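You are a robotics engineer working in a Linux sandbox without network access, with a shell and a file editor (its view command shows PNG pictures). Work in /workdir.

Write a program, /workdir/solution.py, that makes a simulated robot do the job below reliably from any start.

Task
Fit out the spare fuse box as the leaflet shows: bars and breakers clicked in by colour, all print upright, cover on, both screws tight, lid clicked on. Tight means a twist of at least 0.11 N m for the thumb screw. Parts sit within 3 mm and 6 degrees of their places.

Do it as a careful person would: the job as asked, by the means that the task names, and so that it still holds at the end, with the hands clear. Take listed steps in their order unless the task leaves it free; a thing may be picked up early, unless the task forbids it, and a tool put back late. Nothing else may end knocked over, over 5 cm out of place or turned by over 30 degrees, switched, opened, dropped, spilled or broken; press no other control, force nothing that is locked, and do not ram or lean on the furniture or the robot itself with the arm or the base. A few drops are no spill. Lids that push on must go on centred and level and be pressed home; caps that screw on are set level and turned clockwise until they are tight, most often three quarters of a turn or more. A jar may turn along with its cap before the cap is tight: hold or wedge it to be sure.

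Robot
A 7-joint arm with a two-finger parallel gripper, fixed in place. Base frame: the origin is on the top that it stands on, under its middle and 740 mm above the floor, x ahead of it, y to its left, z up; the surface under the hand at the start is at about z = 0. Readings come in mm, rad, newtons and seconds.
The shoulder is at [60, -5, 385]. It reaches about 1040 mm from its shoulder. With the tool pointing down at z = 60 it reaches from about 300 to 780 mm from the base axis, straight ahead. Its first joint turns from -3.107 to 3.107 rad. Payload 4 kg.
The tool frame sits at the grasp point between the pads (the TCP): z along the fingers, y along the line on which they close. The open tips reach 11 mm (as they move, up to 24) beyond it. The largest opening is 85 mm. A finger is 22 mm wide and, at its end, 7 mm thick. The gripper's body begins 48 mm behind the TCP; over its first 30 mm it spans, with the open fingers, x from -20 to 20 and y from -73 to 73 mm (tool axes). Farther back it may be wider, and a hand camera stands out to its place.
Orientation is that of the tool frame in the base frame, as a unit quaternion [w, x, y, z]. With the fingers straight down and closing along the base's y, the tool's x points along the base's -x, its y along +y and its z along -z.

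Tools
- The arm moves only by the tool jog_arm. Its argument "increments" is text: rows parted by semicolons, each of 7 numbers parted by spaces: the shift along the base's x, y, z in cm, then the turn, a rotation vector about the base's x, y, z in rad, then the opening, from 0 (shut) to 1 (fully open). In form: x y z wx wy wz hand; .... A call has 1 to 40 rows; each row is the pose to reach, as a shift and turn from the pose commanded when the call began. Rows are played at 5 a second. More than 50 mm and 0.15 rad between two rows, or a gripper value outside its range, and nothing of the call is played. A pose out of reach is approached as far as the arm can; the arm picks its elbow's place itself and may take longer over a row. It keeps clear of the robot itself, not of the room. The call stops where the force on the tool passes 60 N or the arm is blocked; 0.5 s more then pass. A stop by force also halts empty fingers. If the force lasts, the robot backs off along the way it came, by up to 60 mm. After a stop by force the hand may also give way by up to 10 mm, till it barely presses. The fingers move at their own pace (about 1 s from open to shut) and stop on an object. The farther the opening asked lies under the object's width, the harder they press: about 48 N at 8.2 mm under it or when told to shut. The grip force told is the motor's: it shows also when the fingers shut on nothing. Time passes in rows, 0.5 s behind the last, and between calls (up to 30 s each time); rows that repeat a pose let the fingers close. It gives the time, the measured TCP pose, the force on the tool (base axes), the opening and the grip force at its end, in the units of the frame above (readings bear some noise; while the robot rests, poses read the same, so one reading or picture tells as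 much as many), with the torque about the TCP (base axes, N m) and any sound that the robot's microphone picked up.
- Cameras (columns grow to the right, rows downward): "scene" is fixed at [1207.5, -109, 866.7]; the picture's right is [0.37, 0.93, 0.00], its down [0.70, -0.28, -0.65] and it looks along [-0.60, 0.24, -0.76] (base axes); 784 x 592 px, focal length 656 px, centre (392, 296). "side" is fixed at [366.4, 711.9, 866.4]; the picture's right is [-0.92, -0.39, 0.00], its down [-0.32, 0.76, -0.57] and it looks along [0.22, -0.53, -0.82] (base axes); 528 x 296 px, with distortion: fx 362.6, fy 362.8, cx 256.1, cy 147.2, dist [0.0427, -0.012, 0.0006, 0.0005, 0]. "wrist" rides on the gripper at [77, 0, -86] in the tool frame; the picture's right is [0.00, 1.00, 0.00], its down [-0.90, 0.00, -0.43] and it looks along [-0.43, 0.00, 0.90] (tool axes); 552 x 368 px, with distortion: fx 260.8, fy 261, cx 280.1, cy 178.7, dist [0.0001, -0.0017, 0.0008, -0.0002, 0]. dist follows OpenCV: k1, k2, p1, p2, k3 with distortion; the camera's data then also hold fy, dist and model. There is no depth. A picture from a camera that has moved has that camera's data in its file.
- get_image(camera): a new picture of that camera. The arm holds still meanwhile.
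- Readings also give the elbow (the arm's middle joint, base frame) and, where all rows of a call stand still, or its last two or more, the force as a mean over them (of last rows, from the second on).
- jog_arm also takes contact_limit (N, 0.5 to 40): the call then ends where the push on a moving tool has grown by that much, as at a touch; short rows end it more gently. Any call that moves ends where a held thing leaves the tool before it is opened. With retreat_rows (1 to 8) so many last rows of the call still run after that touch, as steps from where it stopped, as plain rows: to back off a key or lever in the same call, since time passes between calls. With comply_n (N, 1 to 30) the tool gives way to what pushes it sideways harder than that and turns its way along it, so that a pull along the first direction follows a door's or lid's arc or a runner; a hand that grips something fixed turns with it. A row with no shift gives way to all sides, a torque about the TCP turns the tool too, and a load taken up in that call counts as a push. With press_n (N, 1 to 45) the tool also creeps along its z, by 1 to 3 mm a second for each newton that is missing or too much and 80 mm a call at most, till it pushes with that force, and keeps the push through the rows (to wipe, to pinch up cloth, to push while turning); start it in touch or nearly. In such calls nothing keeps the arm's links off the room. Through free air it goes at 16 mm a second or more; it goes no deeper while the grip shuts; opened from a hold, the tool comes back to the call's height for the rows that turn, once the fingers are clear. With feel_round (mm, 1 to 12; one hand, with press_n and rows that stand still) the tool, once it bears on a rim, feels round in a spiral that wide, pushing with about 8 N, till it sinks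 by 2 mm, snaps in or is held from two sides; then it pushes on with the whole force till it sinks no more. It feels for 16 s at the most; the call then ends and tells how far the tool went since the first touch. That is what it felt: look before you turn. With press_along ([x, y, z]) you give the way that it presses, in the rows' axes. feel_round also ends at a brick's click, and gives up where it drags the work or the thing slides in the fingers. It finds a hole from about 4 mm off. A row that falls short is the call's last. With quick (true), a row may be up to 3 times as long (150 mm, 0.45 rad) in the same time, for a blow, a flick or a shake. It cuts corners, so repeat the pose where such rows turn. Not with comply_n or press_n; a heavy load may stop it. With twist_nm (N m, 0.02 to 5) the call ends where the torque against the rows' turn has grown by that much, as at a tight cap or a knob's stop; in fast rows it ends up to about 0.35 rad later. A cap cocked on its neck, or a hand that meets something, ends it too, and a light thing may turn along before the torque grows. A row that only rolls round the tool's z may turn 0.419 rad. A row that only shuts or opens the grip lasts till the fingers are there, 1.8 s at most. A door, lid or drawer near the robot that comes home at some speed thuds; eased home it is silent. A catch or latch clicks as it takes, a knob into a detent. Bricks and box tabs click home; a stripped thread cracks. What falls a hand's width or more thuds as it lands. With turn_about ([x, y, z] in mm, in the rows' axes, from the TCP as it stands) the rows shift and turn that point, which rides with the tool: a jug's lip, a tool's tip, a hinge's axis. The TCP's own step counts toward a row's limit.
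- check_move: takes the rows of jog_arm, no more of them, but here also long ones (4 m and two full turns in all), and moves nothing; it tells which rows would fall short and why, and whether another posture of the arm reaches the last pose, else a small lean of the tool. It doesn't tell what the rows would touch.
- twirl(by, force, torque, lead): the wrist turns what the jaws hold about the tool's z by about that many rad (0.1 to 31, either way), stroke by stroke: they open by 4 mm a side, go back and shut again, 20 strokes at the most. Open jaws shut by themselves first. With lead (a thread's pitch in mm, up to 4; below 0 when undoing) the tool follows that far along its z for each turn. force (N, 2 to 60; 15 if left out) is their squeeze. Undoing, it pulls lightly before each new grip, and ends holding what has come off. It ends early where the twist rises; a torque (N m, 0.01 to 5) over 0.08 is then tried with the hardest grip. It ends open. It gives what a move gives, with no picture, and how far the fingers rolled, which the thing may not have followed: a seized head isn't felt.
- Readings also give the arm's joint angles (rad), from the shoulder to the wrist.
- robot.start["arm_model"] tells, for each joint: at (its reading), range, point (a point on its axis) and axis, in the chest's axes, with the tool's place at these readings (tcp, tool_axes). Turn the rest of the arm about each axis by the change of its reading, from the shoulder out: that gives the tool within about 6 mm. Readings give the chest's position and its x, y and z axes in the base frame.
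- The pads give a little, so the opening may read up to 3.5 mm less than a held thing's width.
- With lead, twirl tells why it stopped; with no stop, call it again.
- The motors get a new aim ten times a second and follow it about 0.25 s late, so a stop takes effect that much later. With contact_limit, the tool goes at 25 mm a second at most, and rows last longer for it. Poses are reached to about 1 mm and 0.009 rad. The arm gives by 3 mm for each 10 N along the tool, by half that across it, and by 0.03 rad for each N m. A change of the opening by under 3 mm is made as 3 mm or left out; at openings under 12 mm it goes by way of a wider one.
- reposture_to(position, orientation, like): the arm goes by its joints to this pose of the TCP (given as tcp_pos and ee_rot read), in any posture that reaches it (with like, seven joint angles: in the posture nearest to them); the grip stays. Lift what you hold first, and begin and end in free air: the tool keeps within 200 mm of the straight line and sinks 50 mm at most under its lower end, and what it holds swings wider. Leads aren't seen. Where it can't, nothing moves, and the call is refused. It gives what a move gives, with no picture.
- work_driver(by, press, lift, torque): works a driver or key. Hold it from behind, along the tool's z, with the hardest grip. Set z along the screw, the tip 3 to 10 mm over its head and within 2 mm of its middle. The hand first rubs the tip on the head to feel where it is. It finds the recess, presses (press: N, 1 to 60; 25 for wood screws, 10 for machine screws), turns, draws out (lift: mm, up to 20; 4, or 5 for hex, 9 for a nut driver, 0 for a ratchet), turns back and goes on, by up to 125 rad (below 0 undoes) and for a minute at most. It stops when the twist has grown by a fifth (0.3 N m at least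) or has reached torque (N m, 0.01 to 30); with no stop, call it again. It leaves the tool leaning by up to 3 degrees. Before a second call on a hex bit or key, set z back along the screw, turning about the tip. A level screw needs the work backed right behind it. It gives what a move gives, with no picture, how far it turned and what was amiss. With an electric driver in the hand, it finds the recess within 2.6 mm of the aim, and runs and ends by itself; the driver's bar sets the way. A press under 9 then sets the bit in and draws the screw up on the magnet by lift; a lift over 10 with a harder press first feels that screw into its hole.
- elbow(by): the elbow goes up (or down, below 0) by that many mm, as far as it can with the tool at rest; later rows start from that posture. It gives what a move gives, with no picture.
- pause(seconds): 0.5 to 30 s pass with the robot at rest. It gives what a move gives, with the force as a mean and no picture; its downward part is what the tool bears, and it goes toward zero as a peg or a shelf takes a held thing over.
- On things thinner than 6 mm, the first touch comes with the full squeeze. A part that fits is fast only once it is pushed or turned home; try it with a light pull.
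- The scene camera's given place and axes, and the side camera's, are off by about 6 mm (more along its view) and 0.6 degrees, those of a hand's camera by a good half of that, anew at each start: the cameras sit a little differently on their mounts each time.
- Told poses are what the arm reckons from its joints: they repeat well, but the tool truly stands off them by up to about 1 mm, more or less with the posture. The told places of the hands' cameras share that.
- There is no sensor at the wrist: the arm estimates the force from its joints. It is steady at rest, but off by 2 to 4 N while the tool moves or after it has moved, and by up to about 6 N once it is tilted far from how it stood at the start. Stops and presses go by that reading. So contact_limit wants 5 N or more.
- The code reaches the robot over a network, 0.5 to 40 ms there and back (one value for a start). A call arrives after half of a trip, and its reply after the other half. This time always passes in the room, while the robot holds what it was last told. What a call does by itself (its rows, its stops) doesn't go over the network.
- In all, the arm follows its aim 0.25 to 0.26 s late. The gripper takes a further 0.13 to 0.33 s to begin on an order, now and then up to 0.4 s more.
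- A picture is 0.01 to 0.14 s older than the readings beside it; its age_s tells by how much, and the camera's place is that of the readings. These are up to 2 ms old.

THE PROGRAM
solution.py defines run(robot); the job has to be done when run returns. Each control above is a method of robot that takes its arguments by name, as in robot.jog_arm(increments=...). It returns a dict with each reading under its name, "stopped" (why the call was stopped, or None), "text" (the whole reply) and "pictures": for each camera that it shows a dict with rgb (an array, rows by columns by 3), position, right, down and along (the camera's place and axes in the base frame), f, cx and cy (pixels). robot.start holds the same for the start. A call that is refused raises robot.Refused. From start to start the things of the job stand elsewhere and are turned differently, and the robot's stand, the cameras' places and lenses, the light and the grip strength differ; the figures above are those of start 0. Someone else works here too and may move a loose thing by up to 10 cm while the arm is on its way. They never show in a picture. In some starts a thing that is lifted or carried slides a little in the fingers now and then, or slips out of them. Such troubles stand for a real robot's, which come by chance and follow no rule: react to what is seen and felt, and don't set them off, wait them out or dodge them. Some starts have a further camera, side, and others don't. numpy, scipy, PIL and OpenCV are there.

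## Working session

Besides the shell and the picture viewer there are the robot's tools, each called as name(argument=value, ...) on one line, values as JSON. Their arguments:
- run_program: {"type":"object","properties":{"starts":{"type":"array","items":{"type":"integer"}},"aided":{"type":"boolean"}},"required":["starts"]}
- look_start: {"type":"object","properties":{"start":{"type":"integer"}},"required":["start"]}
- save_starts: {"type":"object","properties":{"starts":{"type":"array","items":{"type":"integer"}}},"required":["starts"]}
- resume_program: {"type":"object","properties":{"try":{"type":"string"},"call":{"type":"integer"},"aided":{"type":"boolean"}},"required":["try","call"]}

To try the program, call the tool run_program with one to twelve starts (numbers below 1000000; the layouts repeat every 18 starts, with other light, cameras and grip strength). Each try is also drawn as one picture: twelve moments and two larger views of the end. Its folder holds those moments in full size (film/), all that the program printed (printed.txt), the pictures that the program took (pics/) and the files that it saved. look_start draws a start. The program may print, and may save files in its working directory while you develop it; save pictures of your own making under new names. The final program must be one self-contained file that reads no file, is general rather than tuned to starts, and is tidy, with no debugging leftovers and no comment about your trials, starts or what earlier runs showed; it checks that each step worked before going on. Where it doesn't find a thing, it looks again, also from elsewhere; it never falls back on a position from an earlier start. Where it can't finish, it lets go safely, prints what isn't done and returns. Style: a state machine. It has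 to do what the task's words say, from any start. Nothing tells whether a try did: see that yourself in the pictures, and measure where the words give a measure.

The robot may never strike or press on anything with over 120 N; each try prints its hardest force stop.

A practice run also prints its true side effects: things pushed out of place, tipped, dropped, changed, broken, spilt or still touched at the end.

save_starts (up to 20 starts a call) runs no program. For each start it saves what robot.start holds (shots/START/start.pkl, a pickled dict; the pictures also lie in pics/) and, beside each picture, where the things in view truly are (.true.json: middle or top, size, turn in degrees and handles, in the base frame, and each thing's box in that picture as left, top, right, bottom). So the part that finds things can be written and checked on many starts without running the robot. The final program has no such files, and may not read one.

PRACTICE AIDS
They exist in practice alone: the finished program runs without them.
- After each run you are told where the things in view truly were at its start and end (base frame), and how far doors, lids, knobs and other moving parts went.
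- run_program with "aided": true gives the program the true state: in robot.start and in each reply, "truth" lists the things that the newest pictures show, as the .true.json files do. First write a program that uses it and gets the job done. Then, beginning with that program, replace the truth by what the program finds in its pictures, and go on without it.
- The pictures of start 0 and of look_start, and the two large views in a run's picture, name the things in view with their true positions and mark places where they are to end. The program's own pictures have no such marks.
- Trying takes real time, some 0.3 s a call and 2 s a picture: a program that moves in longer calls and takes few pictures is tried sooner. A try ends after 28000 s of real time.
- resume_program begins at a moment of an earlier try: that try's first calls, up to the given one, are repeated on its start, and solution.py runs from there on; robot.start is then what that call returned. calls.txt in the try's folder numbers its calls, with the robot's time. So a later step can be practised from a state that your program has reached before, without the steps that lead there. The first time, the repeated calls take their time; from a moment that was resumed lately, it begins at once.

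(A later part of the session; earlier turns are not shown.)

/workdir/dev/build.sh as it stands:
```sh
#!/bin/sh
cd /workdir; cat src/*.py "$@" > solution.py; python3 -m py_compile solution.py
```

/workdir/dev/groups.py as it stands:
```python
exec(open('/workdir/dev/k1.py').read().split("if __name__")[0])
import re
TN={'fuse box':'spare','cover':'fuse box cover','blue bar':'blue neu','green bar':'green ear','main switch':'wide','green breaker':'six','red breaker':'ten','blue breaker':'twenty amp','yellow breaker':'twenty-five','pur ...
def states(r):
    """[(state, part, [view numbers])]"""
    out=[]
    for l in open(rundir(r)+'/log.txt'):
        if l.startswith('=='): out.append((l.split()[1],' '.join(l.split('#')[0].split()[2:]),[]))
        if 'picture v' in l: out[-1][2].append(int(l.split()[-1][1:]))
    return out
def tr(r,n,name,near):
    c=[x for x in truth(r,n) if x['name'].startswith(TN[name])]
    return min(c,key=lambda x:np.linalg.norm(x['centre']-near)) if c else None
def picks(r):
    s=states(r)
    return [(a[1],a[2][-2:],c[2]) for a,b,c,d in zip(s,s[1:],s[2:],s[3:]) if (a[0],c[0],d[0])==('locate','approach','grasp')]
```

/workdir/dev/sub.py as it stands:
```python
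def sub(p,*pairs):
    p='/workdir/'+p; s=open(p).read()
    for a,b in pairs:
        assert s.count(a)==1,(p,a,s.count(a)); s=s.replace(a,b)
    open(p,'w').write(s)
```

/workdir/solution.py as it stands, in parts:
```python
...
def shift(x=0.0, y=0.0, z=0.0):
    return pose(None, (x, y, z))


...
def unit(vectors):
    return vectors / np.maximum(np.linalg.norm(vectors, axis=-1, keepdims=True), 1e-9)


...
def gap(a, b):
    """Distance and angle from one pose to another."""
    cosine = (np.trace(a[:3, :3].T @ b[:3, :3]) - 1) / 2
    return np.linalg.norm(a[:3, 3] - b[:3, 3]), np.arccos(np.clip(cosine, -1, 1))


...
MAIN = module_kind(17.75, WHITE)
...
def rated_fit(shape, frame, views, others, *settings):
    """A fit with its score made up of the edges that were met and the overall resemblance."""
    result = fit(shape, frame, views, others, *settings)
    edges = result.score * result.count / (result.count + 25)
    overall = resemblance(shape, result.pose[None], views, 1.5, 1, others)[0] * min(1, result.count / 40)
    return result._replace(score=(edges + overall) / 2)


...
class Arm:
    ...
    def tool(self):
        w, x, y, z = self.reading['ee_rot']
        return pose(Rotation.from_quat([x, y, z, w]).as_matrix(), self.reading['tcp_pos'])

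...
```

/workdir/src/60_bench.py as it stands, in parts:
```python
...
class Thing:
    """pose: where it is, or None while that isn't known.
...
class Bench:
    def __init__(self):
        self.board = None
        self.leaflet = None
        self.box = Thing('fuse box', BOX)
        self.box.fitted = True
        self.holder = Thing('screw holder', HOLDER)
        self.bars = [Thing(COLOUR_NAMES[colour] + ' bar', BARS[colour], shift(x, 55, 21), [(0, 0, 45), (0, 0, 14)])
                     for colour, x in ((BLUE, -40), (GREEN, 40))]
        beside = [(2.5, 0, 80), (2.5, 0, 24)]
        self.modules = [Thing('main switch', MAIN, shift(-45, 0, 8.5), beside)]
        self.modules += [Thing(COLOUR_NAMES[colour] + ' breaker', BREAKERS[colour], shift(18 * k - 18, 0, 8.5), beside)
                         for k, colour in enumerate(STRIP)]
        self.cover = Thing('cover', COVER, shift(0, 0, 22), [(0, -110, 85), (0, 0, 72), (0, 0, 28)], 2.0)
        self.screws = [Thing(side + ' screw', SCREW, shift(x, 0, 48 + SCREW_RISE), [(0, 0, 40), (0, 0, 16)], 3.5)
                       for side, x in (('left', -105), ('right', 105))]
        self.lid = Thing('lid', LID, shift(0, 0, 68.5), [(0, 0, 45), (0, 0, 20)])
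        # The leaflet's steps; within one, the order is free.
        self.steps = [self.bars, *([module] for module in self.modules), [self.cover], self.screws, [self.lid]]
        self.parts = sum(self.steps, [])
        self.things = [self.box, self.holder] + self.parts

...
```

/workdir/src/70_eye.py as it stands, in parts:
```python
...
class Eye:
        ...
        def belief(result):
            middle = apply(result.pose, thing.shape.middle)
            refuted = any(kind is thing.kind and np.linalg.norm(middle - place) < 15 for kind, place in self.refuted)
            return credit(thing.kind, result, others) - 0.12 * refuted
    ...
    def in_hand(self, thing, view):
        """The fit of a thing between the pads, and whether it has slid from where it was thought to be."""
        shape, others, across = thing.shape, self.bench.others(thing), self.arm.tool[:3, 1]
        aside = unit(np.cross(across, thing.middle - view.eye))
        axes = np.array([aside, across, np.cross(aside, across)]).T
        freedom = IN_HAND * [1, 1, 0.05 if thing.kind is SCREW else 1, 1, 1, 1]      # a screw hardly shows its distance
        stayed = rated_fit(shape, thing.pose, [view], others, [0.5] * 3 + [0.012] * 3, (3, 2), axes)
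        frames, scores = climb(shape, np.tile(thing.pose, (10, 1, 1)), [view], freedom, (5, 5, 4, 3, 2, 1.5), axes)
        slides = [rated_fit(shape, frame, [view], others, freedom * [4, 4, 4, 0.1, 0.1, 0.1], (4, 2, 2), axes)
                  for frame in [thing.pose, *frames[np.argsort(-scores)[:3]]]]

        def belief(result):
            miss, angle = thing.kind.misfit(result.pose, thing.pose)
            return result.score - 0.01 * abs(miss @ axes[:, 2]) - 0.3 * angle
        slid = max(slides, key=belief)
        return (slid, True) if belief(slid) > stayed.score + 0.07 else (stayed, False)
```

```bash
cd /workdir; cat src/10_geom.py src/25_parts.py src/30_view.py
```

```text
import itertools
from collections import namedtuple
from functools import cached_property, lru_cache

import cv2
import numpy as np
from scipy.spatial.transform import Rotation

# ----------------------------------------------------------------------------
# Geometry. Lengths are in mm, angles in rad, poses are 4 x 4 matrices.
# ----------------------------------------------------------------------------

X, Y, Z = np.eye(3)
DEG = np.pi / 180


def pose(rot=None, pos=(0, 0, 0)):
    result = np.eye(4)
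    if rot is not None:
        result[:3, :3] = rot
    result[:3, 3] = pos
    return result


def shift(x=0.0, y=0.0, z=0.0):
    return pose(None, (x, y, z))


def rotation(vector):
    return cv2.Rodrigues(np.asarray(vector, float))[0]


def rotation_vector(rot):
    return Rotation.from_matrix(rot).as_rotvec()


def turn(axis, angle):
    return pose(rotation(np.asarray(axis) * angle))


def inverse(frame):
    return pose(frame[:3, :3].T, -frame[:3, :3].T @ frame[:3, 3])


def apply(frame, points):
    return np.asarray(points) @ frame[:3, :3].T + frame[:3, 3]


def unit(vectors):
    return vectors / np.maximum(np.linalg.norm(vectors, axis=-1, keepdims=True), 1e-9)


def yaw_of(frame):
    return np.arctan2(frame[1, 0], frame[0, 0])


def angle_between(a, b):
    return np.arccos(np.clip(np.dot(unit(a), unit(b)), -1, 1))


def gap(a, b):
    """Distance and angle from one pose to another."""
    cosine = (np.trace(a[:3, :3].T @ b[:3, :3]) - 1) / 2
    return np.linalg.norm(a[:3, 3] - b[:3, 3]), np.arccos(np.clip(cosine, -1, 1))


def swing(a, b):
    """The shortest rotation that takes direction a to direction b."""
    return rotation(unit(np.cross(a, b)) * angle_between(a, b))


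def nudged(frame, step, about):
    """The pose shifted by step[:3] and turned by step[3:] about a point, in the outer axes."""
    rot = rotation(step[3:])
    return pose(rot, about - rot @ about + step[:3]) @ frame


def spread(low, high, step):
    """The middles of equal pieces, about one step long, between two values."""
    count = max(1, int(round((high - low) / step)))
    return low + (np.arange(count) + 0.5) * (high - low) / count


def span(low, high, step):
    """Values from low to high, both included, at most one step apart."""
    return np.linspace(low, high, int(np.ceil((high - low) / step - 1e-9)) + 1)


def grid(*axes):
    return np.stack(np.meshgrid(*axes, indexing='ij'), -1).reshape(-1, len(axes))


def directions(count):
    """Unit vectors spread evenly over all sides."""
    z, angle = spread(-1, 1, 2 / count), np.arange(count) * np.pi * (3 - np.sqrt(5))
    return np.c_[np.sqrt(1 - z * z) * np.cos(angle), np.sqrt(1 - z * z) * np.sin(angle), z]


def evenly(weights, count):
    """So many indices, each drawn about as often as its weight says."""
    return np.searchsorted(np.cumsum(weights), spread(0, 1, 1 / count) * np.sum(weights))


def poses(rot, pos):
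    """Many poses at once; the two arguments broadcast."""
    shape = np.broadcast_shapes(np.shape(rot)[:-2], np.shape(pos)[:-1])
    result = np.tile(np.eye(4), shape + (1, 1))
    result[..., :3, :3], result[..., :3, 3] = rot, pos
    return result


def rotations(vectors):
    return Rotation.from_rotvec(np.array(vectors, float)).as_matrix()


STRIP = (GREEN, RED, BLUE, YELLOW, PURPLE)


def box_shape():
    blocks = [block(130, 85, (0, 3), STEEL), block(124, 74, (3, 7), WHITE)]
    blocks += walls((124, 74), (117, 67), (7, 22), WHITE) + walls((119.5, 69.5), (117, 67), (22, 30), WHITE)
    blocks += [block(70, 17.5, (13.5, 14.5), STEEL)]
    blocks += [patch((x - 5, x + 5), 2.5, 14.5, BLACK) for x in range(-50, 51, 25)]
    blocks += [patch((18 * k - 26, 18 * k - 10), (-60.5, -43.5), 7, colour) for k, colour in enumerate(STRIP)]
    for s, colour in ((-1, BLUE), (1, GREEN)):
        blocks += [block((s * 63.5, s * 67.5), 12, (14.5, 26.5), WHITE),
                   block((s * 12, s * 68), (49, 61), (7, 21), WHITE),
                   block((s * 20, s * 60), (53.5, 56.5), (21, 26), colour),
                   patch((s * 72, s * 84), (49.2, 60.8), 7, colour)]
    rods = [rod for x in (-105, 105) for rod in
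            ((x, 0, 6.5, 7, 45, WHITE), (x, 0, 6.5, 45, 59, BRASS), spot(x, 0, 3, 59, BLACK))]
    return Shape(blocks, rods, step=5)


def module_shape(half, colour):
    blocks = [block(half, 40, (6, 50), WHITE), block(half, 22.5, (50, 67), colour),
              patch(half - 1, (1, 21), 67, WHITE), block(half - 2, (-15, -7), (67, 75), BLACK)]
    blocks += [block(half, (s * 18, s * 40), (0, 6), WHITE) for s in (-1, 1)]
    return Shape(blocks)


def bar_shape(colour):
    blocks = [block(28, 6.1, (6, 16.3), colour), block(26, 3.8, (16.3, 23), BRASS)]
    blocks += [block(28, (s * 2, s * 6.1), (0, 6), colour) for s in (-1, 1)]
    return Shape(blocks, [(x, 0, 2.5, 23, 23.7, STEEL) for x in spread(-26, 26, 8.7)], step=2.2)


def cover_shape():
    blocks = walls((124, 74), (121, 71), (0, 37), WHITE) + walls((124, 74), (64, 23.5), (37, 40), WHITE)
    blocks += walls((67, 27), (64, 23.5), (40, 52), WHITE)
    blocks += [patch((-56, -38), (-62, -55), 40, YELLOW), patch((-51, -43), (-55, -47), 40, YELLOW)]
    return Shape(blocks, [spot(x, 0, 3, 40, BLACK) for x in (-105, 105)], step=5)


def leaflet_shape():
    """The panel, with its foot edge along x and its print towards z."""
    blocks = [block(210, (0, 300), (-4, 0), PAPER), patch((46, 154), (14, 84), 0, STEEL)]
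    blocks += [patch(200, (y - 2, y + 2), 0, STEEL) for y in (12, 100, 187, 274)]
    blocks += [patch((x - 2, x + 2), (y, 274), 0, STEEL) for x, y in ((-200, 12), (-100, 100), (0, 12), (100, 100), (200, 12))]
    return Shape(blocks, step=12)


class Kind:
    """What is known of one sort of thing.

    marks: (material, point) of the spots by which it is told at first sight.
    faces: where the pads may take it: the closing axis, and the ranges along it and the next two axes.
    tumbles: (axis, quarter turns) to the other poses in which it stays on a level top.
    turns: how many equal looks it has in a turn about its own z (0: it is round).
    slant: how far the hand may lean against the thing's z when it is fitted.
    knob: where the shut fingers press it home, if it is of a sort that clicks.
    """

    def __init__(self, shape, marks, faces=(), tumbles=(), turns=1, slant=0.0, knob=None, upright=np.eye(4)):
        self.shape, self.marks, self.faces, self.knob = shape, marks, faces, knob
        self.tumbles, self.turns, self.slant = tumbles, turns, slant
        self.spins = poses(rotations(np.outer(np.arange(turns or 24) * 2 * np.pi / (turns or 24), Z)), np.zeros(3))
        self.rests = [upright]
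        for axis, quarters in tumbles:
            rest = turn(axis, quarters * np.pi / 2)
            self.rests.append(shift(z=-apply(rest, shape.corners)[:, 2].min()) @ rest)

    def canonical(self, frame, up):
        """Of the poses that look the same, one that is like one of the rests when a direction is taken as up."""
        up = up @ frame[:3, :3]
        if self.turns == 0:
            return frame @ turn(Z, np.arctan2(-up[1], -up[0]))
        return frame @ max(self.spins, key=lambda spin: max(rest[2, :3] @ spin[:3, :3].T @ up for rest in self.rests))

    def misfit(self, frame, goal):
        """The shift of the thing's middle from where a goal has it, and the angle by which it is turned from there."""
        angle = min(gap(frame @ spin, goal)[1] for spin in self.spins) if self.turns else angle_between(frame[:3, 2], goal[:3, 2])
        return apply(frame, self.shape.middle) - apply(goal, self.shape.middle), angle

    def levelled(self, frame):
        """The nearest pose in which the thing lies or stands squarely."""
        up = frame[2, :3]
        square = up * [1, 1, 0] if self.turns == 0 and abs(up[2]) < 0.7 else up * (np.abs(up) == np.abs(up).max())
        return nudged(frame, np.r_[0, 0, 0, rotation_vector(swing(frame[:3, :3] @ square, Z))], apply(frame, self.shape.middle))


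def module_kind(half, colour):
    marks = [(BLACK, (0, -11, 71)), (WHITE, (0, 0, 35))] if colour == WHITE else [(colour, (0, -6, 60))]
    faces = [(1, (-22.5, 22.5), (50, 67), (-half, half)), (0, (-half, half), (-22, 22), (10, 62)),
             (2, (6, 67), (-half, half), (-5, 17)), (2, (0, 50), (-half, half), (24, 40)), (2, (0, 50), (-half, half), (-40, -24))]
    return Kind(module_shape(half, colour), marks, faces, [(Y, 1), (Y, -1), (X, 1), (X, -1)], knob=(0, 11, 67))


def bar_kind(colour):
    faces = [(0, (-28, 28), (-6, 6), (0, 16)), (1, (-6, 6), (0, 16), (-20, 20)), (2, (0, 23), (-20, 20), (-4, 4))]
    return Kind(bar_shape(colour), [(colour, (0, 0, 9))], faces, [(X, 1), (X, 2)], turns=2, knob=(0, 0, 23))


BOARD = Shape([block(420, 155, (0, 10), MAT)], step=12)
LEAFLET = leaflet_shape()
BOX = Kind(box_shape(), [(BRASS, (x, 0, 56)) for x in (-105, 105)])
HOLDER = Kind(Shape([block(42, 16, (0, 16), WOOD)], [spot(x, 0, 2.5, 16, BLACK) for x in (-22, 22)]),
              [(WOOD, (0, 0, 16))], turns=2)
BARS = {colour: bar_kind(colour) for colour in (BLUE, GREEN)}
MAIN = module_kind(17.75, WHITE)
BREAKERS = {colour: module_kind(8.75, colour) for colour in STRIP}
COVER = Kind(cover_shape(), [(YELLOW, (-47, -56, 40)), (BLACK, (-105, 0, 40))],
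             [(1, (-27, 27), (40, 52), (-67, 67))], slant=65 * DEG)
SCREW = Kind(Shape([], [(0, 0, 2, 0, 14, STEEL), (0, 0, 9.5, 14, 29, BLACK), spot(0, 0, 9.49, 29, SHEEN)], step=1.5),
             [(BLACK, (0, 0, 22))], [(1, (-9.6, 9.6), (14, 29), (-2, 2)), (2, (0, 29), (-4, 4), (-4, 4))],
             [(Y, 1), (Y, 2)], turns=0, slant=62 * DEG, upright=shift(z=-14))
LID = Kind(Shape([block(70.5, 30, (0, 20), SMOKE)], step=4), [(SMOKE, (0, 0, 20))],
           [(1, (-30, 30), (3, 20), (-70, 70))], turns=2, slant=25 * DEG, knob=(0, 0, 20))


# ----------------------------------------------------------------------------
# Pictures, and fitting shapes to them
# ----------------------------------------------------------------------------

MAT_RGB = np.array([76.0, 92.0, 85.0])
WHITE_RGB = np.array([1.0, 1.0, 0.93])
GLARE = 5.4     # log brightness from which a pixel's colour tells little
# Per material: the ends of its run of hues (red - green, blue - green, over brightness), which
# glare pales; the scatter about that run; the least and the greatest log brightness.
TONES = np.array([
    (0.00, 0.00, 0.00, 0.01, 99.0, -9.0, 9.0),          # AIR
    (-0.02, -0.04, 0.04, -0.13, 0.035, 4.0, 5.8),       # WHITE
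    (-0.03, -0.01, 0.07, -0.11, 0.060, 0.0, 4.2),       # BLACK
    (-0.32, -0.33, -1.30, -0.93, 0.070, 3.2, 5.3),      # GREEN
    (0.40, -0.05, 1.40, -0.08, 0.060, 3.3, 5.3),        # RED
    (-0.08, 0.20, -0.58, 0.80, 0.085, 3.4, 5.3),        # BLUE
    (0.10, -0.40, 0.30, -0.87, 0.060, 3.8, 5.5),        # YELLOW
    (0.13, 0.16, 0.41, 0.65, 0.055, 3.5, 5.3),          # PURPLE
    (0.08, -0.35, 0.38, -0.72, 0.100, 3.7, 5.6),        # BRASS
    (-0.04, -0.03, 0.07, -0.24, 0.045, 4.1, 5.9),       # STEEL
    (0.17, -0.23, 0.33, -0.39, 0.045, 3.5, 5.1),        # WOOD
    (-0.10, -0.05, 0.01, -0.04, 0.025, 4.2, 5.4),       # SMOKE
    (-0.19, -0.07, -0.14, -0.09, 0.025, 3.5, 4.7),      # MAT
    (0.02, -0.10, 0.11, -0.18, 0.025, 4.3, 5.6),        # TABLE
    (-0.02, -0.04, 0.07, -0.16, 0.040, 4.0, 5.6),       # PAPER
    (-0.03, -0.01, 0.07, -0.11, 0.050, 0.0, 4.8),       # SHEEN
], np.float32)


def tone(rgb):
    red, green, blue = np.moveaxis(rgb, -1, 0)
    level = (red + green + blue) / 3 + 8
    return np.stack([(red - green) / level, (blue - green) / level, np.log(level)], -1)


def likeness(tones, material):
    """From 0 to 1, how well tones suit a material; anything suits AIR."""
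    a0, b0, a1, b1, scatter, least, most = np.moveaxis(TONES[material], -1, 0)
    a, b, level = tones[..., 0] - a0, tones[..., 1] - b0, tones[..., 2]
    along = np.clip((a * (a1 - a0) + b * (b1 - b0)) / ((a1 - a0) ** 2 + (b1 - b0) ** 2), 0, 1)
    miss = ((a - along * (a1 - a0)) ** 2 + (b - along * (b1 - b0)) ** 2) / scatter ** 2
    miss += ((level - np.clip(level, least, most)) / 0.15) ** 2
    return 1 / (1 + (miss / 3) ** 2)


def teal(rgb):
    """Pixels that may be the mat, whatever the camera's colour cast."""
    a, b, level = np.moveaxis(tone(rgb), -1, 0)
    return (a > -0.4) & (a < -0.05) & (np.abs(b + 0.06) < 0.18) & (level > 3.6) & (level < 5.2)


def colour_gain(pictures):
    """The gain per channel that brings the teal mat to its usual colour."""
    pixels = np.concatenate([cv2.blur(p['rgb'], (5, 5))[::3, ::3].reshape(-1, 3) for p in pictures]).astype(np.float32)
    mat = pixels[teal(pixels)]
    if len(mat) < 50:
        return np.ones(3)
    return MAT_RGB / np.median(mat[mat[:, 1] >= np.percentile(mat[:, 1], 30)], 0)


def sample(image, pixels):
    flat = pixels.reshape(-1, 2).astype(np.float32)
    width = 1024
    padded = np.zeros((-(-len(flat) // width) * width or width, 2), np.float32)
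    padded[:len(flat)] = flat
    values = cv2.remap(image, padded.reshape(-1, width, 2), None, cv2.INTER_LINEAR, borderMode=cv2.BORDER_REPLICATE)
    return values.reshape(-1, *image.shape[2:])[:len(flat)].reshape(*pixels.shape[:-1], *image.shape[2:])


class View:
    """A picture with its camera. mount corrects the told place of the camera."""

    def __init__(self, picture, gain, mount=np.eye(4)):
        self.picture = picture
        self.told = pose(np.array([picture['right'], picture['down'], picture['along']]).T, picture['position'])
        self.told[:3, :3] = Rotation.from_matrix(self.told[:3, :3]).as_matrix()
        self.frame = self.told @ mount
        self.focal = np.array([picture['f'], picture.get('fy', picture['f'])])
        self.centre = np.array([picture['cx'], picture['cy']])
        self.lens = np.array(picture.get('dist', np.zeros(5)), float)
        brightest = 250 * (gain / WHITE_RGB).min() * WHITE_RGB
        self.rgb = cv2.GaussianBlur(np.minimum(picture['rgb'] * gain, brightest).astype(np.float32), (0, 0), 0.6)
        self.clear = np.zeros(self.rgb.shape[:2], np.float32)     # 1 where the hand hides nothing
        self.clear[3:-3, 3:-3] = 1
        self.maps = {}

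    @property
    def eye(self):
        return self.frame[:3, 3]

    def project(self, points):
        return self.pixels_of((points - self.eye) @ self.frame[:3, :3])

    def pixels_of(self, local):
        """Pixels of points given in the camera's axes; those far out of sight go outside."""
        flat = np.clip(local[..., :2] / np.maximum(local[..., 2:], 1e-3), -30, 30)
        x, y = np.clip(flat[..., :1], -1.5, 1.5), np.clip(flat[..., 1:], -1.5, 1.5)
        k1, k2, p1, p2, k3 = self.lens
        r2 = x * x + y * y
        bent = flat * (1 + r2 * (k1 + r2 * (k2 + r2 * k3)) + 2 * (p1 * y + p2 * x)) + r2 * [p2, p1]
        return bent * self.focal + self.centre

    def rays(self, pixels):
        matrix = np.array([[self.focal[0], 0, self.centre[0]], [0, self.focal[1], self.centre[1]], [0, 0, 1]])
        flat = cv2.undistortPoints(np.asarray(pixels, float).reshape(-1, 1, 2), matrix, self.lens)[:, 0]
        return unit(np.c_[flat, np.ones(len(flat))]) @ self.frame[:3, :3].T

    def sees(self, points):
        return sample(self.clear, self.project(points)) > 0.99

    @cached_property
    def tones(self):
        return tone(cv2.GaussianBlur(self.rgb, (0, 0), 0.8))

    def likeness(self, material):
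        if material not in self.maps:
            self.maps[material] = likeness(self.tones, material)
        return self.maps[material]

    @cached_property
    def grain(self):
        """The picture's edges, thinned, as vectors at twice the angle of their gradient."""
        logs = np.log(cv2.GaussianBlur(self.rgb, (0, 0), 0.5) + 20)
        logs = 2 * logs - logs.mean(-1, keepdims=True)
        dx, dy = (cv2.Sobel(logs, cv2.CV_32F, k, 1 - k) / 8 for k in (1, 0))
        double = np.dstack([(dx * dx - dy * dy).mean(-1), (2 * dx * dy).mean(-1)])
        power = np.linalg.norm(double, axis=-1)
        angle = np.arctan2(double[..., 1], double[..., 0]) / 2
        way = np.dstack([np.cos(angle), np.sin(angle)])
        pixels = np.indices(power.shape)[::-1].transpose(1, 2, 0)
        ridge = (power >= sample(power, pixels + way)) & (power > sample(power, pixels - way))
        return double * (ridge * self.clear / (power + 0.025 ** 2))[..., None]

    def blurred_grain(self, width):
        if ('grain', width) not in self.maps:
            blurred = cv2.GaussianBlur(self.grain, (0, 0), width) * self.clear[..., None]
            self.maps['grain', width] = np.clip(2.5 * width * blurred, -1, 1)
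        return self.maps['grain', width]


def hidden(eye, points, others):
    """Which points lie behind one of the other things, given as (shape, pose)."""
    result = np.zeros(len(points), bool)
    rays = points - eye
    for shape, frame in others:
        to_middle = apply(frame, shape.middle) - eye
        reach = np.clip(rays @ to_middle / (rays ** 2).sum(1), 0, 1)
        near = ~result & (np.linalg.norm(rays * reach[:, None] - to_middle, axis=1) < shape.radius)
        if near.any():
            length = shape.cast(apply(inverse(frame), eye), rays[near] @ frame[:3, :3])[0]
            result[near] = (1 - length) * np.linalg.norm(rays[near], axis=1) > 2.0
    return result


class Outline:
    """The edges of a shape that a view should show, and what the picture holds across each."""

    def __init__(self, shape, frame, view, others, reach):
        self.view = view
        eye = apply(inverse(frame), view.eye)
        points, ways, aside, left, right, fold = shape.aspect(eye, 1.2 / view.focal[0])
        keep = view.sees(apply(frame, points))
        keep[keep] = ~hidden(view.eye, apply(frame, points[keep]), others)
        self.points, self.left, self.right = points[keep], left[keep], right[keep]
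        self.rise = fold[keep] @ frame[2, :3]
        self.worth = np.where(self.left != self.right, 1.0, 0.5)
        placed = apply(frame, self.points)
        self.pixels = view.project(placed)
        along = unit(view.project(placed + ways[keep] @ frame[:3, :3].T * 0.5) - self.pixels)
        self.across = along[:, ::-1] * [1, -1]
        towards = view.project(placed + aside[keep] @ frame[:3, :3].T) - self.pixels
        self.across *= np.sign((self.across * towards).sum(1))[:, None]
        self._scan(along, reach)

    def _scan(self, along, reach):
        """The three best steps in the picture across each point: offsets and strengths."""
        offsets = np.arange(-reach - 2, reach + 2.1, 0.5)
        line = self.pixels[:, None] + offsets[:, None] * self.across[:, None]
        rgb = sum(sample(self.view.rgb, line + s * along[:, None]) for s in (-1, 0, 1)) / 3
        tones = tone(rgb)
        change = (rgb[:, 5:-3] - rgb[:, 3:-5]) / (rgb[:, 4:-4].mean(-1, keepdims=True) + 20)
        grey = change.mean(-1)
        slope = np.sqrt(grey ** 2 + 4 * ((change - grey[..., None]) ** 2).mean(-1))
        steep = np.linalg.norm(rgb[:, 5:-3] - rgb[:, 3:-5], axis=-1)
        steep = np.sqrt(steep * slope)
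        left, right = self.left[:, None], self.right[:, None]
        least = np.where(tones[..., 2] > GLARE, 0.6, 0.1)
        on_left, on_right = (least + (1 - least) * likeness(tones, side) for side in (left, right))
        suits = np.maximum(on_left[:, :-8], on_left[:, 1:-7]) * np.maximum(on_right[:, 8:], on_right[:, 7:-1])
        strength = slope ** 2 / (slope ** 2 + 0.035 ** 2) * suits
        strength *= np.where((left == right) & (grey * self.rise[:, None] < -0.005), 0.3, 1)
        strength *= sample(self.view.clear, line[:, 4:-4]) > 0.99
        peak = (steep[:, 1:-1] >= steep[:, :-2]) & (steep[:, 1:-1] > steep[:, 2:])
        strength = strength[:, 1:-1] * peak
        best = np.argsort(-strength, axis=1)[:, :3]
        before, at, after = (np.take_along_axis(steep, best + k, 1) for k in range(3))
        fine = np.clip(0.5 * (before - after) / np.minimum(before - 2 * at + after, -1e-6), -0.5, 0.5)
        self.offsets = offsets[5 + best] + 0.5 * fine
        self.strengths = np.take_along_axis(strength, best, 1)

    def misses(self, frame, width, camera=None):
        """For a pose of the shape: each point's distance to its edge in pixels, and its weight."""
        camera = self.view.frame if camera is None else camera
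        pixels = self.view.pixels_of(apply(inverse(camera) @ frame, self.points))
        miss = self.offsets - ((pixels - self.pixels) * self.across).sum(1)[:, None]
        weight = self.strengths * np.exp(-0.5 * (miss / width) ** 2)
        total = weight.sum(1)
        return (miss * weight).sum(1) / (total + 1e-9), self.worth * np.minimum(total, 1)

    def slopes(self, frame, about, camera=None):
        """How the points move across their edges for a small shift and turn of the shape."""
        camera = self.view.frame if camera is None else camera
        placed = apply(frame, self.points)
        local = apply(inverse(camera), placed)
        pull = self.across * self.view.focal / local[:, 2:]
        pull = np.c_[pull, -(pull * local[:, :2]).sum(1) / local[:, 2]] @ camera[:3, :3].T
        return np.c_[pull, np.cross(placed - about, pull)]


Fit = namedtuple('Fit', 'pose score count')


def fit(shape, frame, views, others=(), slack=(20, 20, 20, 0.3, 0.3, 0.3), reaches=(8, 4, 2), axes=np.eye(3)):
    """Moves a shape till its edges lie on those in the views.

    slack: how far it may well be from the pose given, as shifts and turns in those axes.
    """
    both = np.kron(np.eye(2), axes)
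    start, stiffness = frame, both / np.square(slack) @ both.T
    outlines = []
    for reach in reaches:
        outlines = [Outline(shape, frame, view, others, reach + 1) for view in views]
        for width in np.array([0.7, 0.55, 0.45, 0.35, 0.35]) * reach:
            about = apply(frame, shape.middle)
            gone = np.r_[about - apply(start, shape.middle), rotation_vector(frame[:3, :3] @ start[:3, :3].T)]
            matrix, vector = stiffness, -stiffness @ gone
            for outline in outlines:
                miss, weight = outline.misses(frame, width)
                slopes = outline.slopes(frame, about)
                weighted = slopes.T * (weight / (4 * width ** 2))
                matrix, vector = matrix + weighted @ slopes, vector + weighted @ miss
            frame = nudged(frame, 1.3 * np.linalg.solve(matrix, vector), about)
    count = sum(outline.worth.sum() for outline in outlines)
    return Fit(frame, sum(outline.misses(frame, 0.9)[1].sum() for outline in outlines) / (count + 1e-9), count)


def calibrate(shape, frame, views, mount, reaches=(10, 6, 4, 2, 2)):
    """Finds the hand camera's true mount together with the pose of a level thing seen from several sides."""
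    stiffness = 1 / np.square([50, 50, 0.1, 0.001, 0.001, 1, 5, 5, 8, 0.01, 0.01, 0.01])
    start = frame
    for reach in reaches:
        for view in views:
            view.frame = view.told @ mount
        outlines = [Outline(shape, frame, view, (), reach + 1) for view in views]
        for width in np.array([0.7, 0.55, 0.45, 0.35, 0.35]) * reach:
            about = apply(frame, shape.middle)
            gone = np.r_[about - apply(start, shape.middle), rotation_vector(frame[:3, :3] @ start[:3, :3].T),
                         mount[:3, 3], rotation_vector(mount[:3, :3])]
            matrix, vector = np.diag(stiffness), -stiffness * gone
            for outline in outlines:
                camera = outline.view.told @ mount
                miss, weight = outline.misses(frame, width, camera)
                slopes = np.c_[outline.slopes(frame, about, camera),
                               -outline.slopes(frame, camera[:3, 3], camera) @ np.kron(np.eye(2), camera[:3, :3])]
                weighted = slopes.T * (weight / (4 * width ** 2))
                matrix, vector = matrix + weighted @ slopes, vector + weighted @ miss
            step = 1.3 * np.linalg.solve(matrix, vector)
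            frame, mount = nudged(frame, step[:6], about), mount @ pose(rotation(step[9:]), step[6:9])
    for view in views:
        view.frame = view.told @ mount
    return mount, frame
```

```bash
cd /workdir; cat dev/g5.py; cat dev/hook.py; cat dev/lib.py
```

```text
exec(open('/workdir/dev/groups.py').read())
# in-hand hypotheses against the truth -> /tmp/ih_*.pk
import types
for r in sys.argv[1:]:
    out=[]
    for st,name,ks in states(r):
        if name not in TN or st not in('grasp','bring','set_down'): continue
        for k in ks:
            v=vload(r,k); p=v.part
            if v.s['held'] is None: continue
            p.pose=v.tool@v.s['gripped']; x=tr(r,k,name,p.middle)
            if not x or 'centre' not in x: continue
            e=Eye.__new__(Eye); e.bench=v.bench; e.arm=types.SimpleNamespace(tool=v.tool); R=v.tool[:3,:3]
            res,slid=e.in_hand(p,v); o=v.bench.others(p); f=lambda q:np.r_[(apply(q.pose,p.shape.middle)-x['centre'])@R,q.score]
            across=R[:,1]; down=unit(R[:,2]-Z+across*across[2]); axes=np.array([np.cross(across,down),across,down]).T
            sag=max((rated_fit(p.shape,shift(*down*d)@p.pose,[v],o,[.4,.5,4]+[.012]*3,(4,2,2),axes) for d in (0,5)),key=lambda q:q.score)
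            st0=rated_fit(p.shape,p.pose,[v],o,[.5]*3+[.012]*3,(3,2),axes)
            out.append((r,k,name,(p.middle-x['centre'])@R,f(res),slid,f(st0),f(sag),(apply(sag.pose,p.shape.middle)-p.middle)@down))
    pickle.dump(out,open(f'/tmp/ih_{r}.pk','wb'))


# ---- development hooks ----
import pickle, time, traceback
np.set_printoptions(precision=2, suppress=True, linewidth=200)
LOG = open('log.txt', 'w')
DEV = dict(calls=0, pics=0, job=None, t0=time.time())
def log(*a): print(*a, file=LOG, flush=True)
def show(T): return 'None' if T is None else f"{np.round(T[:3,3],1)} rpy {np.round(Rotation.from_matrix(T[:3,:3]).as_euler('xyz',degrees=True),1)}"
KNOWN = {'mean force', "joints allow a turn about the tool's z of", 'stopped', 'text', 'clock', 'tcp_pos', 'ee_rot', 'force', 'torque', 'gripper_width', 'grasp_force', 'joint angles', 'elbow', 'chest position', 'chest axes', 'truth', 'pictures'}
_call = Arm.call
def call(self, name, **k):
    r = _call(self, name, **k); DEV['calls'] += 1
    o = ' '.join(f'{a[:5]}={b}' for a, b in k.items() if a not in ('increments', 'like', 'position', 'orientation', 'press_along'))
    extra = [l for l in r['text'].split('\n') if l.split(':')[0] not in KNOWN]
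    log(f"   #{DEV['calls']} t={r['clock']:.0f} {name[:5]}x{k.get('increments','').count(';')+1} {o or ''} -> {np.array(r['tcp_pos'])} F{np.array(r['force'])} w{r['gripper_width']}", (r['stopped'] or '')[:int(60 if name == 'jog_arm' else 400)], [e for e in extra if e != r['stopped']] or '')
    return r
Arm.call = call
_picture = Eye.picture
def picture(self, camera):
    DEV['calls'] += 1
    r = self.arm.robot.get_image(camera=camera); DEV['truth'] = r.get('truth')
    return r['pictures'][camera]
Eye.picture = picture
def snapshot(job):
    b = job.bench
    return dict(board=b.board, leaflet=b.leaflet, poses=[t.pose for t in b.things], fitted=[t.fitted for t in b.things], gain=job.eye.gain, mount=job.eye.mount, told=job.eye.told,
                held=job.held, gripped=job.gripped, part=None if job.part is None else b.things.index(job.part), plan=None if job.plan is None else tuple(job.plan), asked=job.arm.asked, calls=DEV['calls'], joints=job.arm.joints, tool=job.arm.tool, opening=job.arm.opening, reading={k: v for k, v in job.arm.reading.items() if k not in ('pictures', 'text')}, extra={k: v for k, v in vars(job).items() if k in ('picks', 'turned', 'tight')}, setbacks=[t.setbacks for t in b.things])
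_look = Eye.look
def look(self, *a):
    v = _look(self, *a); DEV['pics'] += 1
    p = dict(v.picture); p['rgb'] = cv2.imencode('.png', p['rgb'])[1]
    pickle.dump(dict(picture=p, truth=DEV.get('truth'), **snapshot(DEV['job'])), open(f"v{DEV['pics']:03d}.pk", 'wb')); log(f"   #{DEV['calls']} picture v{DEV['pics']:03d}")
    return v
Eye.look = look
def traced(cls, name, fmt):
    f = getattr(cls, name)
    def g(self, *a, **k):
        t = time.process_time(); before = getattr(a[0], 'pose', None) if a else None
        r = f(self, *a, **k); log('  ', name, fmt(self, a, r, before), f'({time.process_time()-t:.1f}s)'); return r
    setattr(cls, name, g)
def moved_by(a, b): return '' if a is None or b is None else 'moved %s %.1fdeg' % (b[:3, 3] - a[:3, 3], gap(a, b)[1] / DEG)
traced(Eye, 'refit', lambda s, a, r, b: f'{a[0].name} x{len(a[1])} {r.score:.2f} n{r.count:.0f} {moved_by(b, r.pose)}')
traced(Eye, 'track', lambda s, a, r, b: f'{a[0].name} {r} {moved_by(b, a[0].pose)} {true_err(a[0], a[0].pose, s.arm.tool)}')
traced(Eye, 'find', lambda s, a, r, b: f'{a[0].name} {r} {show(a[0].pose)} {moved_by(b, a[0].pose)}')
NAMES = {'fuse box': 'spare', 'cover': 'fuse box cover', 'blue bar': 'blue neu', 'green bar': 'green ear', 'main switch': 'wide', 'green breaker': 'six', 'red breaker': 'ten', 'blue breaker': 'twenty amp', 'yellow breaker': 'twenty-five', 'purple breaker': 'thirty', 'left screw': 'thumb', 'right screw': 'thumb', 'lid': 'smoked'}
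def true_err(thing, frame, tool):
    t = DEV.get('truth'); t = t.get('things') if isinstance(t, dict) else t
    m = apply(frame, thing.shape.middle)
    c = [x for x in t or [] if x['name'].startswith(NAMES[thing.name]) and 'centre' in x]
    if not c: return ''
    c = min(c, key=lambda x: np.linalg.norm(x['centre'] - m))
    return f"TRUE {np.round(apply(inverse(tool), c['centre']), 1)} err {np.round((m - c['centre']) @ tool[:3, :3], 1)} tilt {c.get('tilt')}/{np.arccos(min(1, frame[2, 2])) / DEG:.0f} "
traced(Eye, 'glance', lambda s, a, r, b: r)
import warnings, resource; warnings.simplefilter('ignore')
traced(Eye, 'in_hand', lambda s, a, r, b: f'{true_err(a[0], r[0].pose, s.arm.tool)}{"SLID " * r[1]}{r[0].score:.2f} n{r[0].count:.0f} intool {moved_by(inverse(s.arm.tool) @ b, inverse(s.arm.tool) @ r[0].pose)} inbox {show(inverse(s.bench.box.pose) @ r[0].pose) if s.bench.box.pose is not None else None}')
traced(Planner, 'plan', lambda s, a, r, b: 'None' if r is None else f'final={r.final} w={r.width} tool {show(r.tool)} lean {np.arccos(-(b @ r.tool)[2, 2]) / DEG:.0f}>{np.arccos(min(1, -(r.goal @ r.tool)[2, 2])) / DEG:.0f} goal {show(r.goal)}')
STATES = 'find_board find_leaflet survey choose locate reach shove approach grasp set_down bring find_box seat press poke check note tighten recover give_up release finish'.split()
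def as_state(name):
    f = getattr(Job, name)
    def g(self):
        log(f"== {name} {self.part.name if self.part else ''} #{DEV['calls']} t={self.arm.reading['clock']:.0f} real={time.time()-DEV['t0']:.0f}" + (f" cpu={time.process_time():.0f} mem={resource.getrusage(0).ru_maxrss >> 10}" if name in ('note', 'finish') else ''))
        pickle.dump(snapshot(self), open(f"s{DEV['calls']:04d}_{name}.pk", 'wb'))
        return f(self)
    g.__name__ = name; setattr(Job, name, g)
for _n in STATES: as_state(_n)
def restore(job, s):
    b = job.bench; b.board, b.leaflet = s['board'], s['leaflet']
    for t, p, f in zip(b.things, s['poses'], s['fitted']): t.pose, t.fitted = p, f
    job.eye.gain, job.eye.mount, job.eye.told = s['gain'], s['mount'], s['told']; job.held = s['held']; job.gripped = s.get('gripped', s['held']); job.arm.asked = s['asked']
    b.box.fitted = job.eye.calibrated = b.box.pose is not None; b.box.fitted = True; vars(job).update(s.get('extra', {}))
    job.part = None if s['part'] is None else b.things[s['part']]; job.plan = s['plan'] and Plan(*(tuple(s['plan']) + (0,) * 3)[:len(Plan._fields)]); DEV['calls'] = s['calls']
RESUME = None
class Proxy:
    def __init__(self, robot, start): self._r, self.start = robot, start
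    def __getattr__(self, n): return getattr(self._r, n)
def run(robot):
    if RESUME:
        start, snap, pic, calls = pickle.loads(RESUME)
        now = robot.start
        robot = Proxy(robot, dict(start, pictures={'wrist': dict(pic, rgb=np.zeros((20, 20, 3), np.uint8))}))
    job = DEV['job'] = Job(robot)
    if RESUME:
        restore(job, snap); job.arm.reading = now if 'tcp_pos' in now else snap['reading']; DEV['calls'] = calls
    pickle.dump({k: v for k, v in robot.start.items() if k != 'pictures'}, open('start.pk', 'wb'))
    try: main(job)
    except Exception: log(traceback.format_exc()); print(traceback.format_exc()[-400:])
def main(job): job.run(job.find_board)
_after = Job.after
def after(self, trouble, state):
    log('!! TROUBLE', self.part.name, trouble, '' if isinstance(trouble, Trouble) else 'EXC ' + traceback.format_exc()); return _after(self, trouble, state)
Job.after = after
_fl = find_leaflet
def find_leaflet(*a):
    r = _fl(*a); log('   leaflet', round(r.score, 2), show(r.pose)); return r
import glob,pickle,sys,time,json
for _f in sorted(glob.glob('/workdir/src/*.py')): exec(compile(open(_f).read(),_f,'exec'))
np.set_printoptions(precision=2,suppress=True,linewidth=170)
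def draw(view,items,k=3,crop=None,others=(),rot=True,pad=25):
    im=np.clip(255*(np.clip(view.picture['rgb']/255.,0,1))**0.8,0,255).astype(np.uint8)[:,:,::-1]
    im=cv2.resize(im,None,fx=k,fy=k,interpolation=cv2.INTER_CUBIC); allp=[]
    for shape,T in items:
        o=Outline(shape,T,view,[x for x in others if x[1] is not T],3); m,w=o.misses(T,0.9); allp.append(o.pixels)
        for p,ww in zip(o.pixels,w/o.worth):
            cv2.circle(im,tuple(int(v) for v in np.round(((p+.5)*k-.5)*4)),4,(0,255,0) if ww>.4 else (0,0,255),-1,cv2.LINE_AA,2)
    if crop=='auto':
        p=np.concatenate(allp)
        crop=None if len(p)==0 else [int(max(0,p[:,0].min()-pad)),int(max(0,p[:,1].min()-pad)),int(p[:,0].max()+pad),int(p[:,1].max()+pad)]
    if crop: im=im[int(crop[1]*k):int(crop[3]*k),int(crop[0]*k):int(crop[2]*k)]
    return np.ascontiguousarray(im[::-1,::-1]) if rot else im
def mont(ims,out,cols=3,maxw=1900):
    h=max(i.shape[0] for i in ims); w=max(i.shape[1] for i in ims)
    ims=[cv2.copyMakeBorder(i,0,h-i.shape[0],0,w-i.shape[1],0) for i in ims]
    while len(ims)%cols: ims.append(ims[0]*0)
    m=np.vstack([np.hstack(ims[i:i+cols]) for i in range(0,len(ims),cols)])
    if m.shape[1]>maxw: m=cv2.resize(m,None,fx=maxw/m.shape[1],fy=maxw/m.shape[1],interpolation=cv2.INTER_AREA)
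    cv2.imwrite(out,m)
def show(T): return f"{np.round(T[:3,3],2)} rpy {np.round(Rotation.from_matrix(T[:3,:3]).as_euler('xyz',degrees=True),2)}"
FIXZ=1e-3
def dims(shape,Ts,viewsets,reach=3,others=()):
    """how far each distinct face coordinate should move"""
    keys={};rows=[]
    for i,(T,views) in enumerate(zip(Ts,viewsets)):
        for v in views:
            o=Outline(shape,T,v,others,reach); m,w=o.misses(T,1.2); S=o.slopes(T,apply(T,shape.middle)); loc=S[:,:3]@T[:3,:3]
            for p,mm,ww,s,l in zip(o.points,m,w,S,loc):
                r={('T',i,k):s[k] for k in range(6)}
                rod=[q for q in shape.rods if abs(np.hypot(p[0]-q[0],p[1]-q[1])-q[2])<.02 and q[3]-.02<p[2]<q[4]+.02]
                if rod:
                    q=rod[-1]; r[('r',round(q[2],1))]=l[:2]@unit(p[:2]-q[:2]); r[('x',abs(round(q[0],1)))]=l[0]*np.sign(q[0])
                    if min(abs(p[2]-q[3]),abs(p[2]-q[4]))<.02: r[('z',round(p[2],1))]=l[2]
                else:
                    for a in range(3):
                        if np.abs(np.r_[shape.low[:,a],shape.high[:,a]]-p[a]).min()<1e-6: r[('xyz'[a],abs(round(p[a],1)))]=l[a]*(np.sign(p[a]) if a<2 else 1)
                for k in r: keys.setdefault(k,len(keys))
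                rows.append((r,mm,ww))
    A=np.zeros((len(rows),len(keys))); b=np.array([r[1] for r in rows]); w0=np.array([r[2] for r in rows])
    for j,(r,_,_) in enumerate(rows):
        for k,v in r.items(): A[j,keys[k]]=v
    reg=np.array([[1e-3,1e-3,FIXZ,FIXZ*1e3+1,FIXZ*1e3+1,1][k[2]] if k[0]=='T' else 1. for k in keys]); w=w0
    for it in range(5):
        H=(A.T*w)@A+np.diag(reg); x=np.linalg.solve(H,(A.T*w)@b); w=w0/(1+((b-A@x)/.5)**2)
    sd=np.sqrt(np.diag(np.linalg.inv(H)))
    for a in 'xyzr': print(a,' '.join(f"{k[1]:g}>{k[1]+x[j]:.1f}"+('?' if sd[j]>.45 else '') for k,j in sorted((k,j) for k,j in keys.items() if k[0]==a) if sd[j]<.8))
def wire(im,view,boxes,k,col=(0,255,0)):
    S=grid([-1,1],[-1,1],[-1,1])
    for c,a,h in zip(*boxes):
        p=(view.project(c+(S*h)@a.T)+.5)*k-.5
        for i in range(8):
            for j in range(i):
                if (S[i]!=S[j]).sum()==1: cv2.line(im,tuple(int(x) for x in p[i]),tuple(int(x) for x in p[j]),col,1,cv2.LINE_AA)
    return im
def big(view,k,gam=0.6): return cv2.resize((255*(view.picture['rgb'][:,:,::-1]/255.)**gam).astype(np.uint8),None,fx=k,fy=k,interpolation=cv2.INTER_CUBIC)
def ld(run,n):
    d=pickle.load(open(f'/workdir/runs/{run}/{n}.pkl','rb')); d['p']=list(d['pictures'].values())[0]; return d
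NAMES={'spare fuse box':'box','fuse box cover':'cover','blue neutral bar':'bbar','green earth bar':'gbar','wide main switch module':'main','six amp breaker':'green','ten amp breaker':'red','twenty amp breaker':'blue','twenty-five amp breaker':'yellow','thirty-two amp breaker':'purple','thumb screw':'screw','smoked lid':'lid'}
RUNS=[0,1,3,4,7,9,10,14,16,17]
def load(n,run='006'):
    r=f'{run}_start{n}'; st=pickle.load(open(f'/workdir/runs/{r}/start.pk','rb'))
    D={f.split('/')[-1][:-4]:pickle.load(open(f,'rb')) for f in sorted(glob.glob(f'/workdir/runs/{r}/*.pkl'))}
    g=colour_gain([D[k]['pictures']['wrist'] for k in ('s0','s1','s2','s3')]); V={}
    for k,d in D.items():
        V[k]=View(d['pictures']['wrist'],g); mask_hand(V[k],d['tool'],d['opening']); V[k].tool=d['tool']
    return st,V
at=lambda x,y,yaw,z=10:shift(x,y,z)@turn(Z,yaw*DEG)
KD=dict(box=BOX,cover=COVER,green=BREAKERS[GREEN],red=BREAKERS[RED],blue=BREAKERS[BLUE],yellow=BREAKERS[YELLOW],purple=BREAKERS[PURPLE],bbar=BARS[BLUE],gbar=BARS[GREEN],main=MAIN,holder=HOLDER,screw=SCREW,screw2=SCREW,lid=LID)
SH={k:v.shape for k,v in KD.items()}
def variants(t,shape):
    c=shift(*t['centre'])@turn(Z,t['yaw']*DEG); m=shift(*-shape.middle); a=t['tilt']*DEG
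    if t['tilt']<3: return [c@m]
    if 'main' in t['name'] or 'breaker' in t['name']:
        return [c@turn(Z,k*np.pi/2)@turn(Y,s*a)@m for k in range(4) for s in (1,-1)]
    return [c@turn(X,s*a)@m for s in (1,-1)]
def named(truth):
    r={}
    for t in truth:
        if t['name'] in NAMES:
            k=NAMES[t['name']]; r[k+'2' if k in r else k]=t
    return r
def near_views(V,shape,T,n=4):
    p=apply(T,shape.corners); vs=[v for v in V.values() if v.sees(p).mean()>.6]
    return sorted(vs,key=lambda v:np.linalg.norm(v.eye-T[:3,3]))[:n]
Eye.refuted=[]
def rundir(r): return sorted(glob.glob(f'/workdir/runs/{r}*'))[0]
def bench_of(s):
    b=Bench(); b.board,b.leaflet=s['board'],s['leaflet']
    for t,p,f in zip(b.things,s['poses'],s['fitted']): t.pose,t.fitted=p,f
    return b
def vload(r,n):
    s=pickle.load(open(f'{rundir(r)}/v{n:03d}.pk','rb')); p=dict(s['picture']); p['rgb']=cv2.imdecode(p['rgb'],1)
    v=View(p,s['gain'],s['mount']); v.s=s; v.tool=s['tool']; v.bench=bench_of(s); v.part=None if s['part'] is None else v.bench.things[s['part']]; mask_hand(v,s['tool'],s['opening'],None if s['held'] is None else apply(s['held'],v.part.shape.corners))
    return v
def raw(v,k=2,crop=None,gam=0.7):
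    im=big(v,k,gam)
    if crop: im=im[int(crop[1]*k):int(crop[3]*k),int(crop[0]*k):int(crop[2]*k)]
    return np.ascontiguousarray(im[::-1,::-1])
def sload(r,c):
    d=rundir(r); s=pickle.load(open(sorted(glob.glob(f'{d}/s{c:04d}_*.pk'),key=__import__('os').path.getmtime)[-1],'rb')); b=bench_of(s); K=Kinematics(pickle.load(open(f'{d}/start.pk','rb')))
    return s,b,Planner(b,K),K,None if s['part'] is None else b.things[s['part']]
def follow(K,q,frames):
    Q=[]
    for target in frames:
        for _ in range(3):
            tool,points,axes=K.forward(q)
            e=np.r_[(target[:3,3]-tool[:3,3])/300,rotation_vector(target[:3,:3]@tool[:3,:3].T)]
            J=np.r_[np.cross(axes,tool[:3,3]-points).T/300,axes.T]; q=q+J.T@np.linalg.solve(J@J.T+1e-3*np.eye(6),e)
        Q.append(q)
    return np.array(Q)
```

```bash
cd /workdir; cat > /tmp/e1.py <<'EOF'
exec(open('/workdir/dev/sub.py').read())
sub('src/70_eye.py',
("""        slid = max(slides, key=belief)
        return (slid, True) if belief(slid) > stayed.score + 0.07 else (stayed, False)
""","""        slid = max(slides, key=belief)
        if belief(slid) > stayed.score + 0.07:
            return slid, True
        sagged = self.sagged(thing, view) if thing in self.bench.modules else stayed
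        if sagged.score > stayed.score + 0.03 and gap(sagged.pose, stayed.pose)[0] > 2.5:
            return sagged, True
        return stayed, False

    def sagged(self, thing, view):
        \"\"\"The fit of a held thing that may have slid straight down and out of the fingers, which shows but little.\"\"\"
        across = self.arm.tool[:3, 1]
        down = unit(self.arm.tool[:3, 2] - Z + across * across[2])
        axes, others = np.array([np.cross(across, down), across, down]).T, self.bench.others(thing)
        fits = [rated_fit(thing.shape, shift(*way * down) @ thing.pose, [view], others, [0.4, 0.5, 4] + [0.012] * 3, (4, 2, 2), axes)
                for way in (0, 5)]
        return max(fits, key=lambda result: result.score)
"""))
sub('src/60_bench.py',
("Thing('main switch', MAIN, shift(-45, 0, 8.5), beside)","Thing('main switch', MAIN, shift(-45, 0, 8.5), beside, 5.0)"),
("shift(18 * k - 18, 0, 8.5), beside)","shift(18 * k - 18, 0, 8.5), beside, 5.0)"))
EOF
python3 /tmp/e1.py; dev/build.sh; python3 -m pyflakes solution.py 2>&1 | head; ls runs | tail -12; cat dev/groups.py; df -h /workdir | tail -1
```

```text
python3.13: No module named pyflakes
027_start16
027_start5
027_start7
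027_start8
028_start18
028_start19
028_start21
028_start22
028_start24
028_start26
028_start29
028_start35
exec(open('/workdir/dev/k1.py').read().split("if __name__")[0])
import re
TN={'fuse box':'spare','cover':'fuse box cover','blue bar':'blue neu','green bar':'green ear','main switch':'wide','green breaker':'six','red breaker':'ten','blue breaker':'twenty amp','yellow breaker':'twenty-five','purple breaker':'thirty','left screw':'thumb','right screw':'thumb','lid':'smoked'}
def states(r):
    """[(state, part, [view numbers])]"""
    out=[]
    for l in open(rundir(r)+'/log.txt'):
        if l.startswith('=='): out.append((l.split()[1],' '.join(l.split('#')[0].split()[2:]),[]))
        if 'picture v' in l: out[-1][2].append(int(l.split()[-1][1:]))
    return out
def tr(r,n,name,near):
    c=[x for x in truth(r,n) if x['name'].startswith(TN[name])]
    return min(c,key=lambda x:np.linalg.norm(x['centre']-near)) if c else None
def picks(r):
    s=states(r)
    return [(a[1],a[2][-2:],c[2]) for a,b,c,d in zip(s,s[1:],s[2:],s[3:]) if (a[0],c[0],d[0])==('locate','approach','grasp')]
/dev/vda        252G  3.3G   78G   4% /
```

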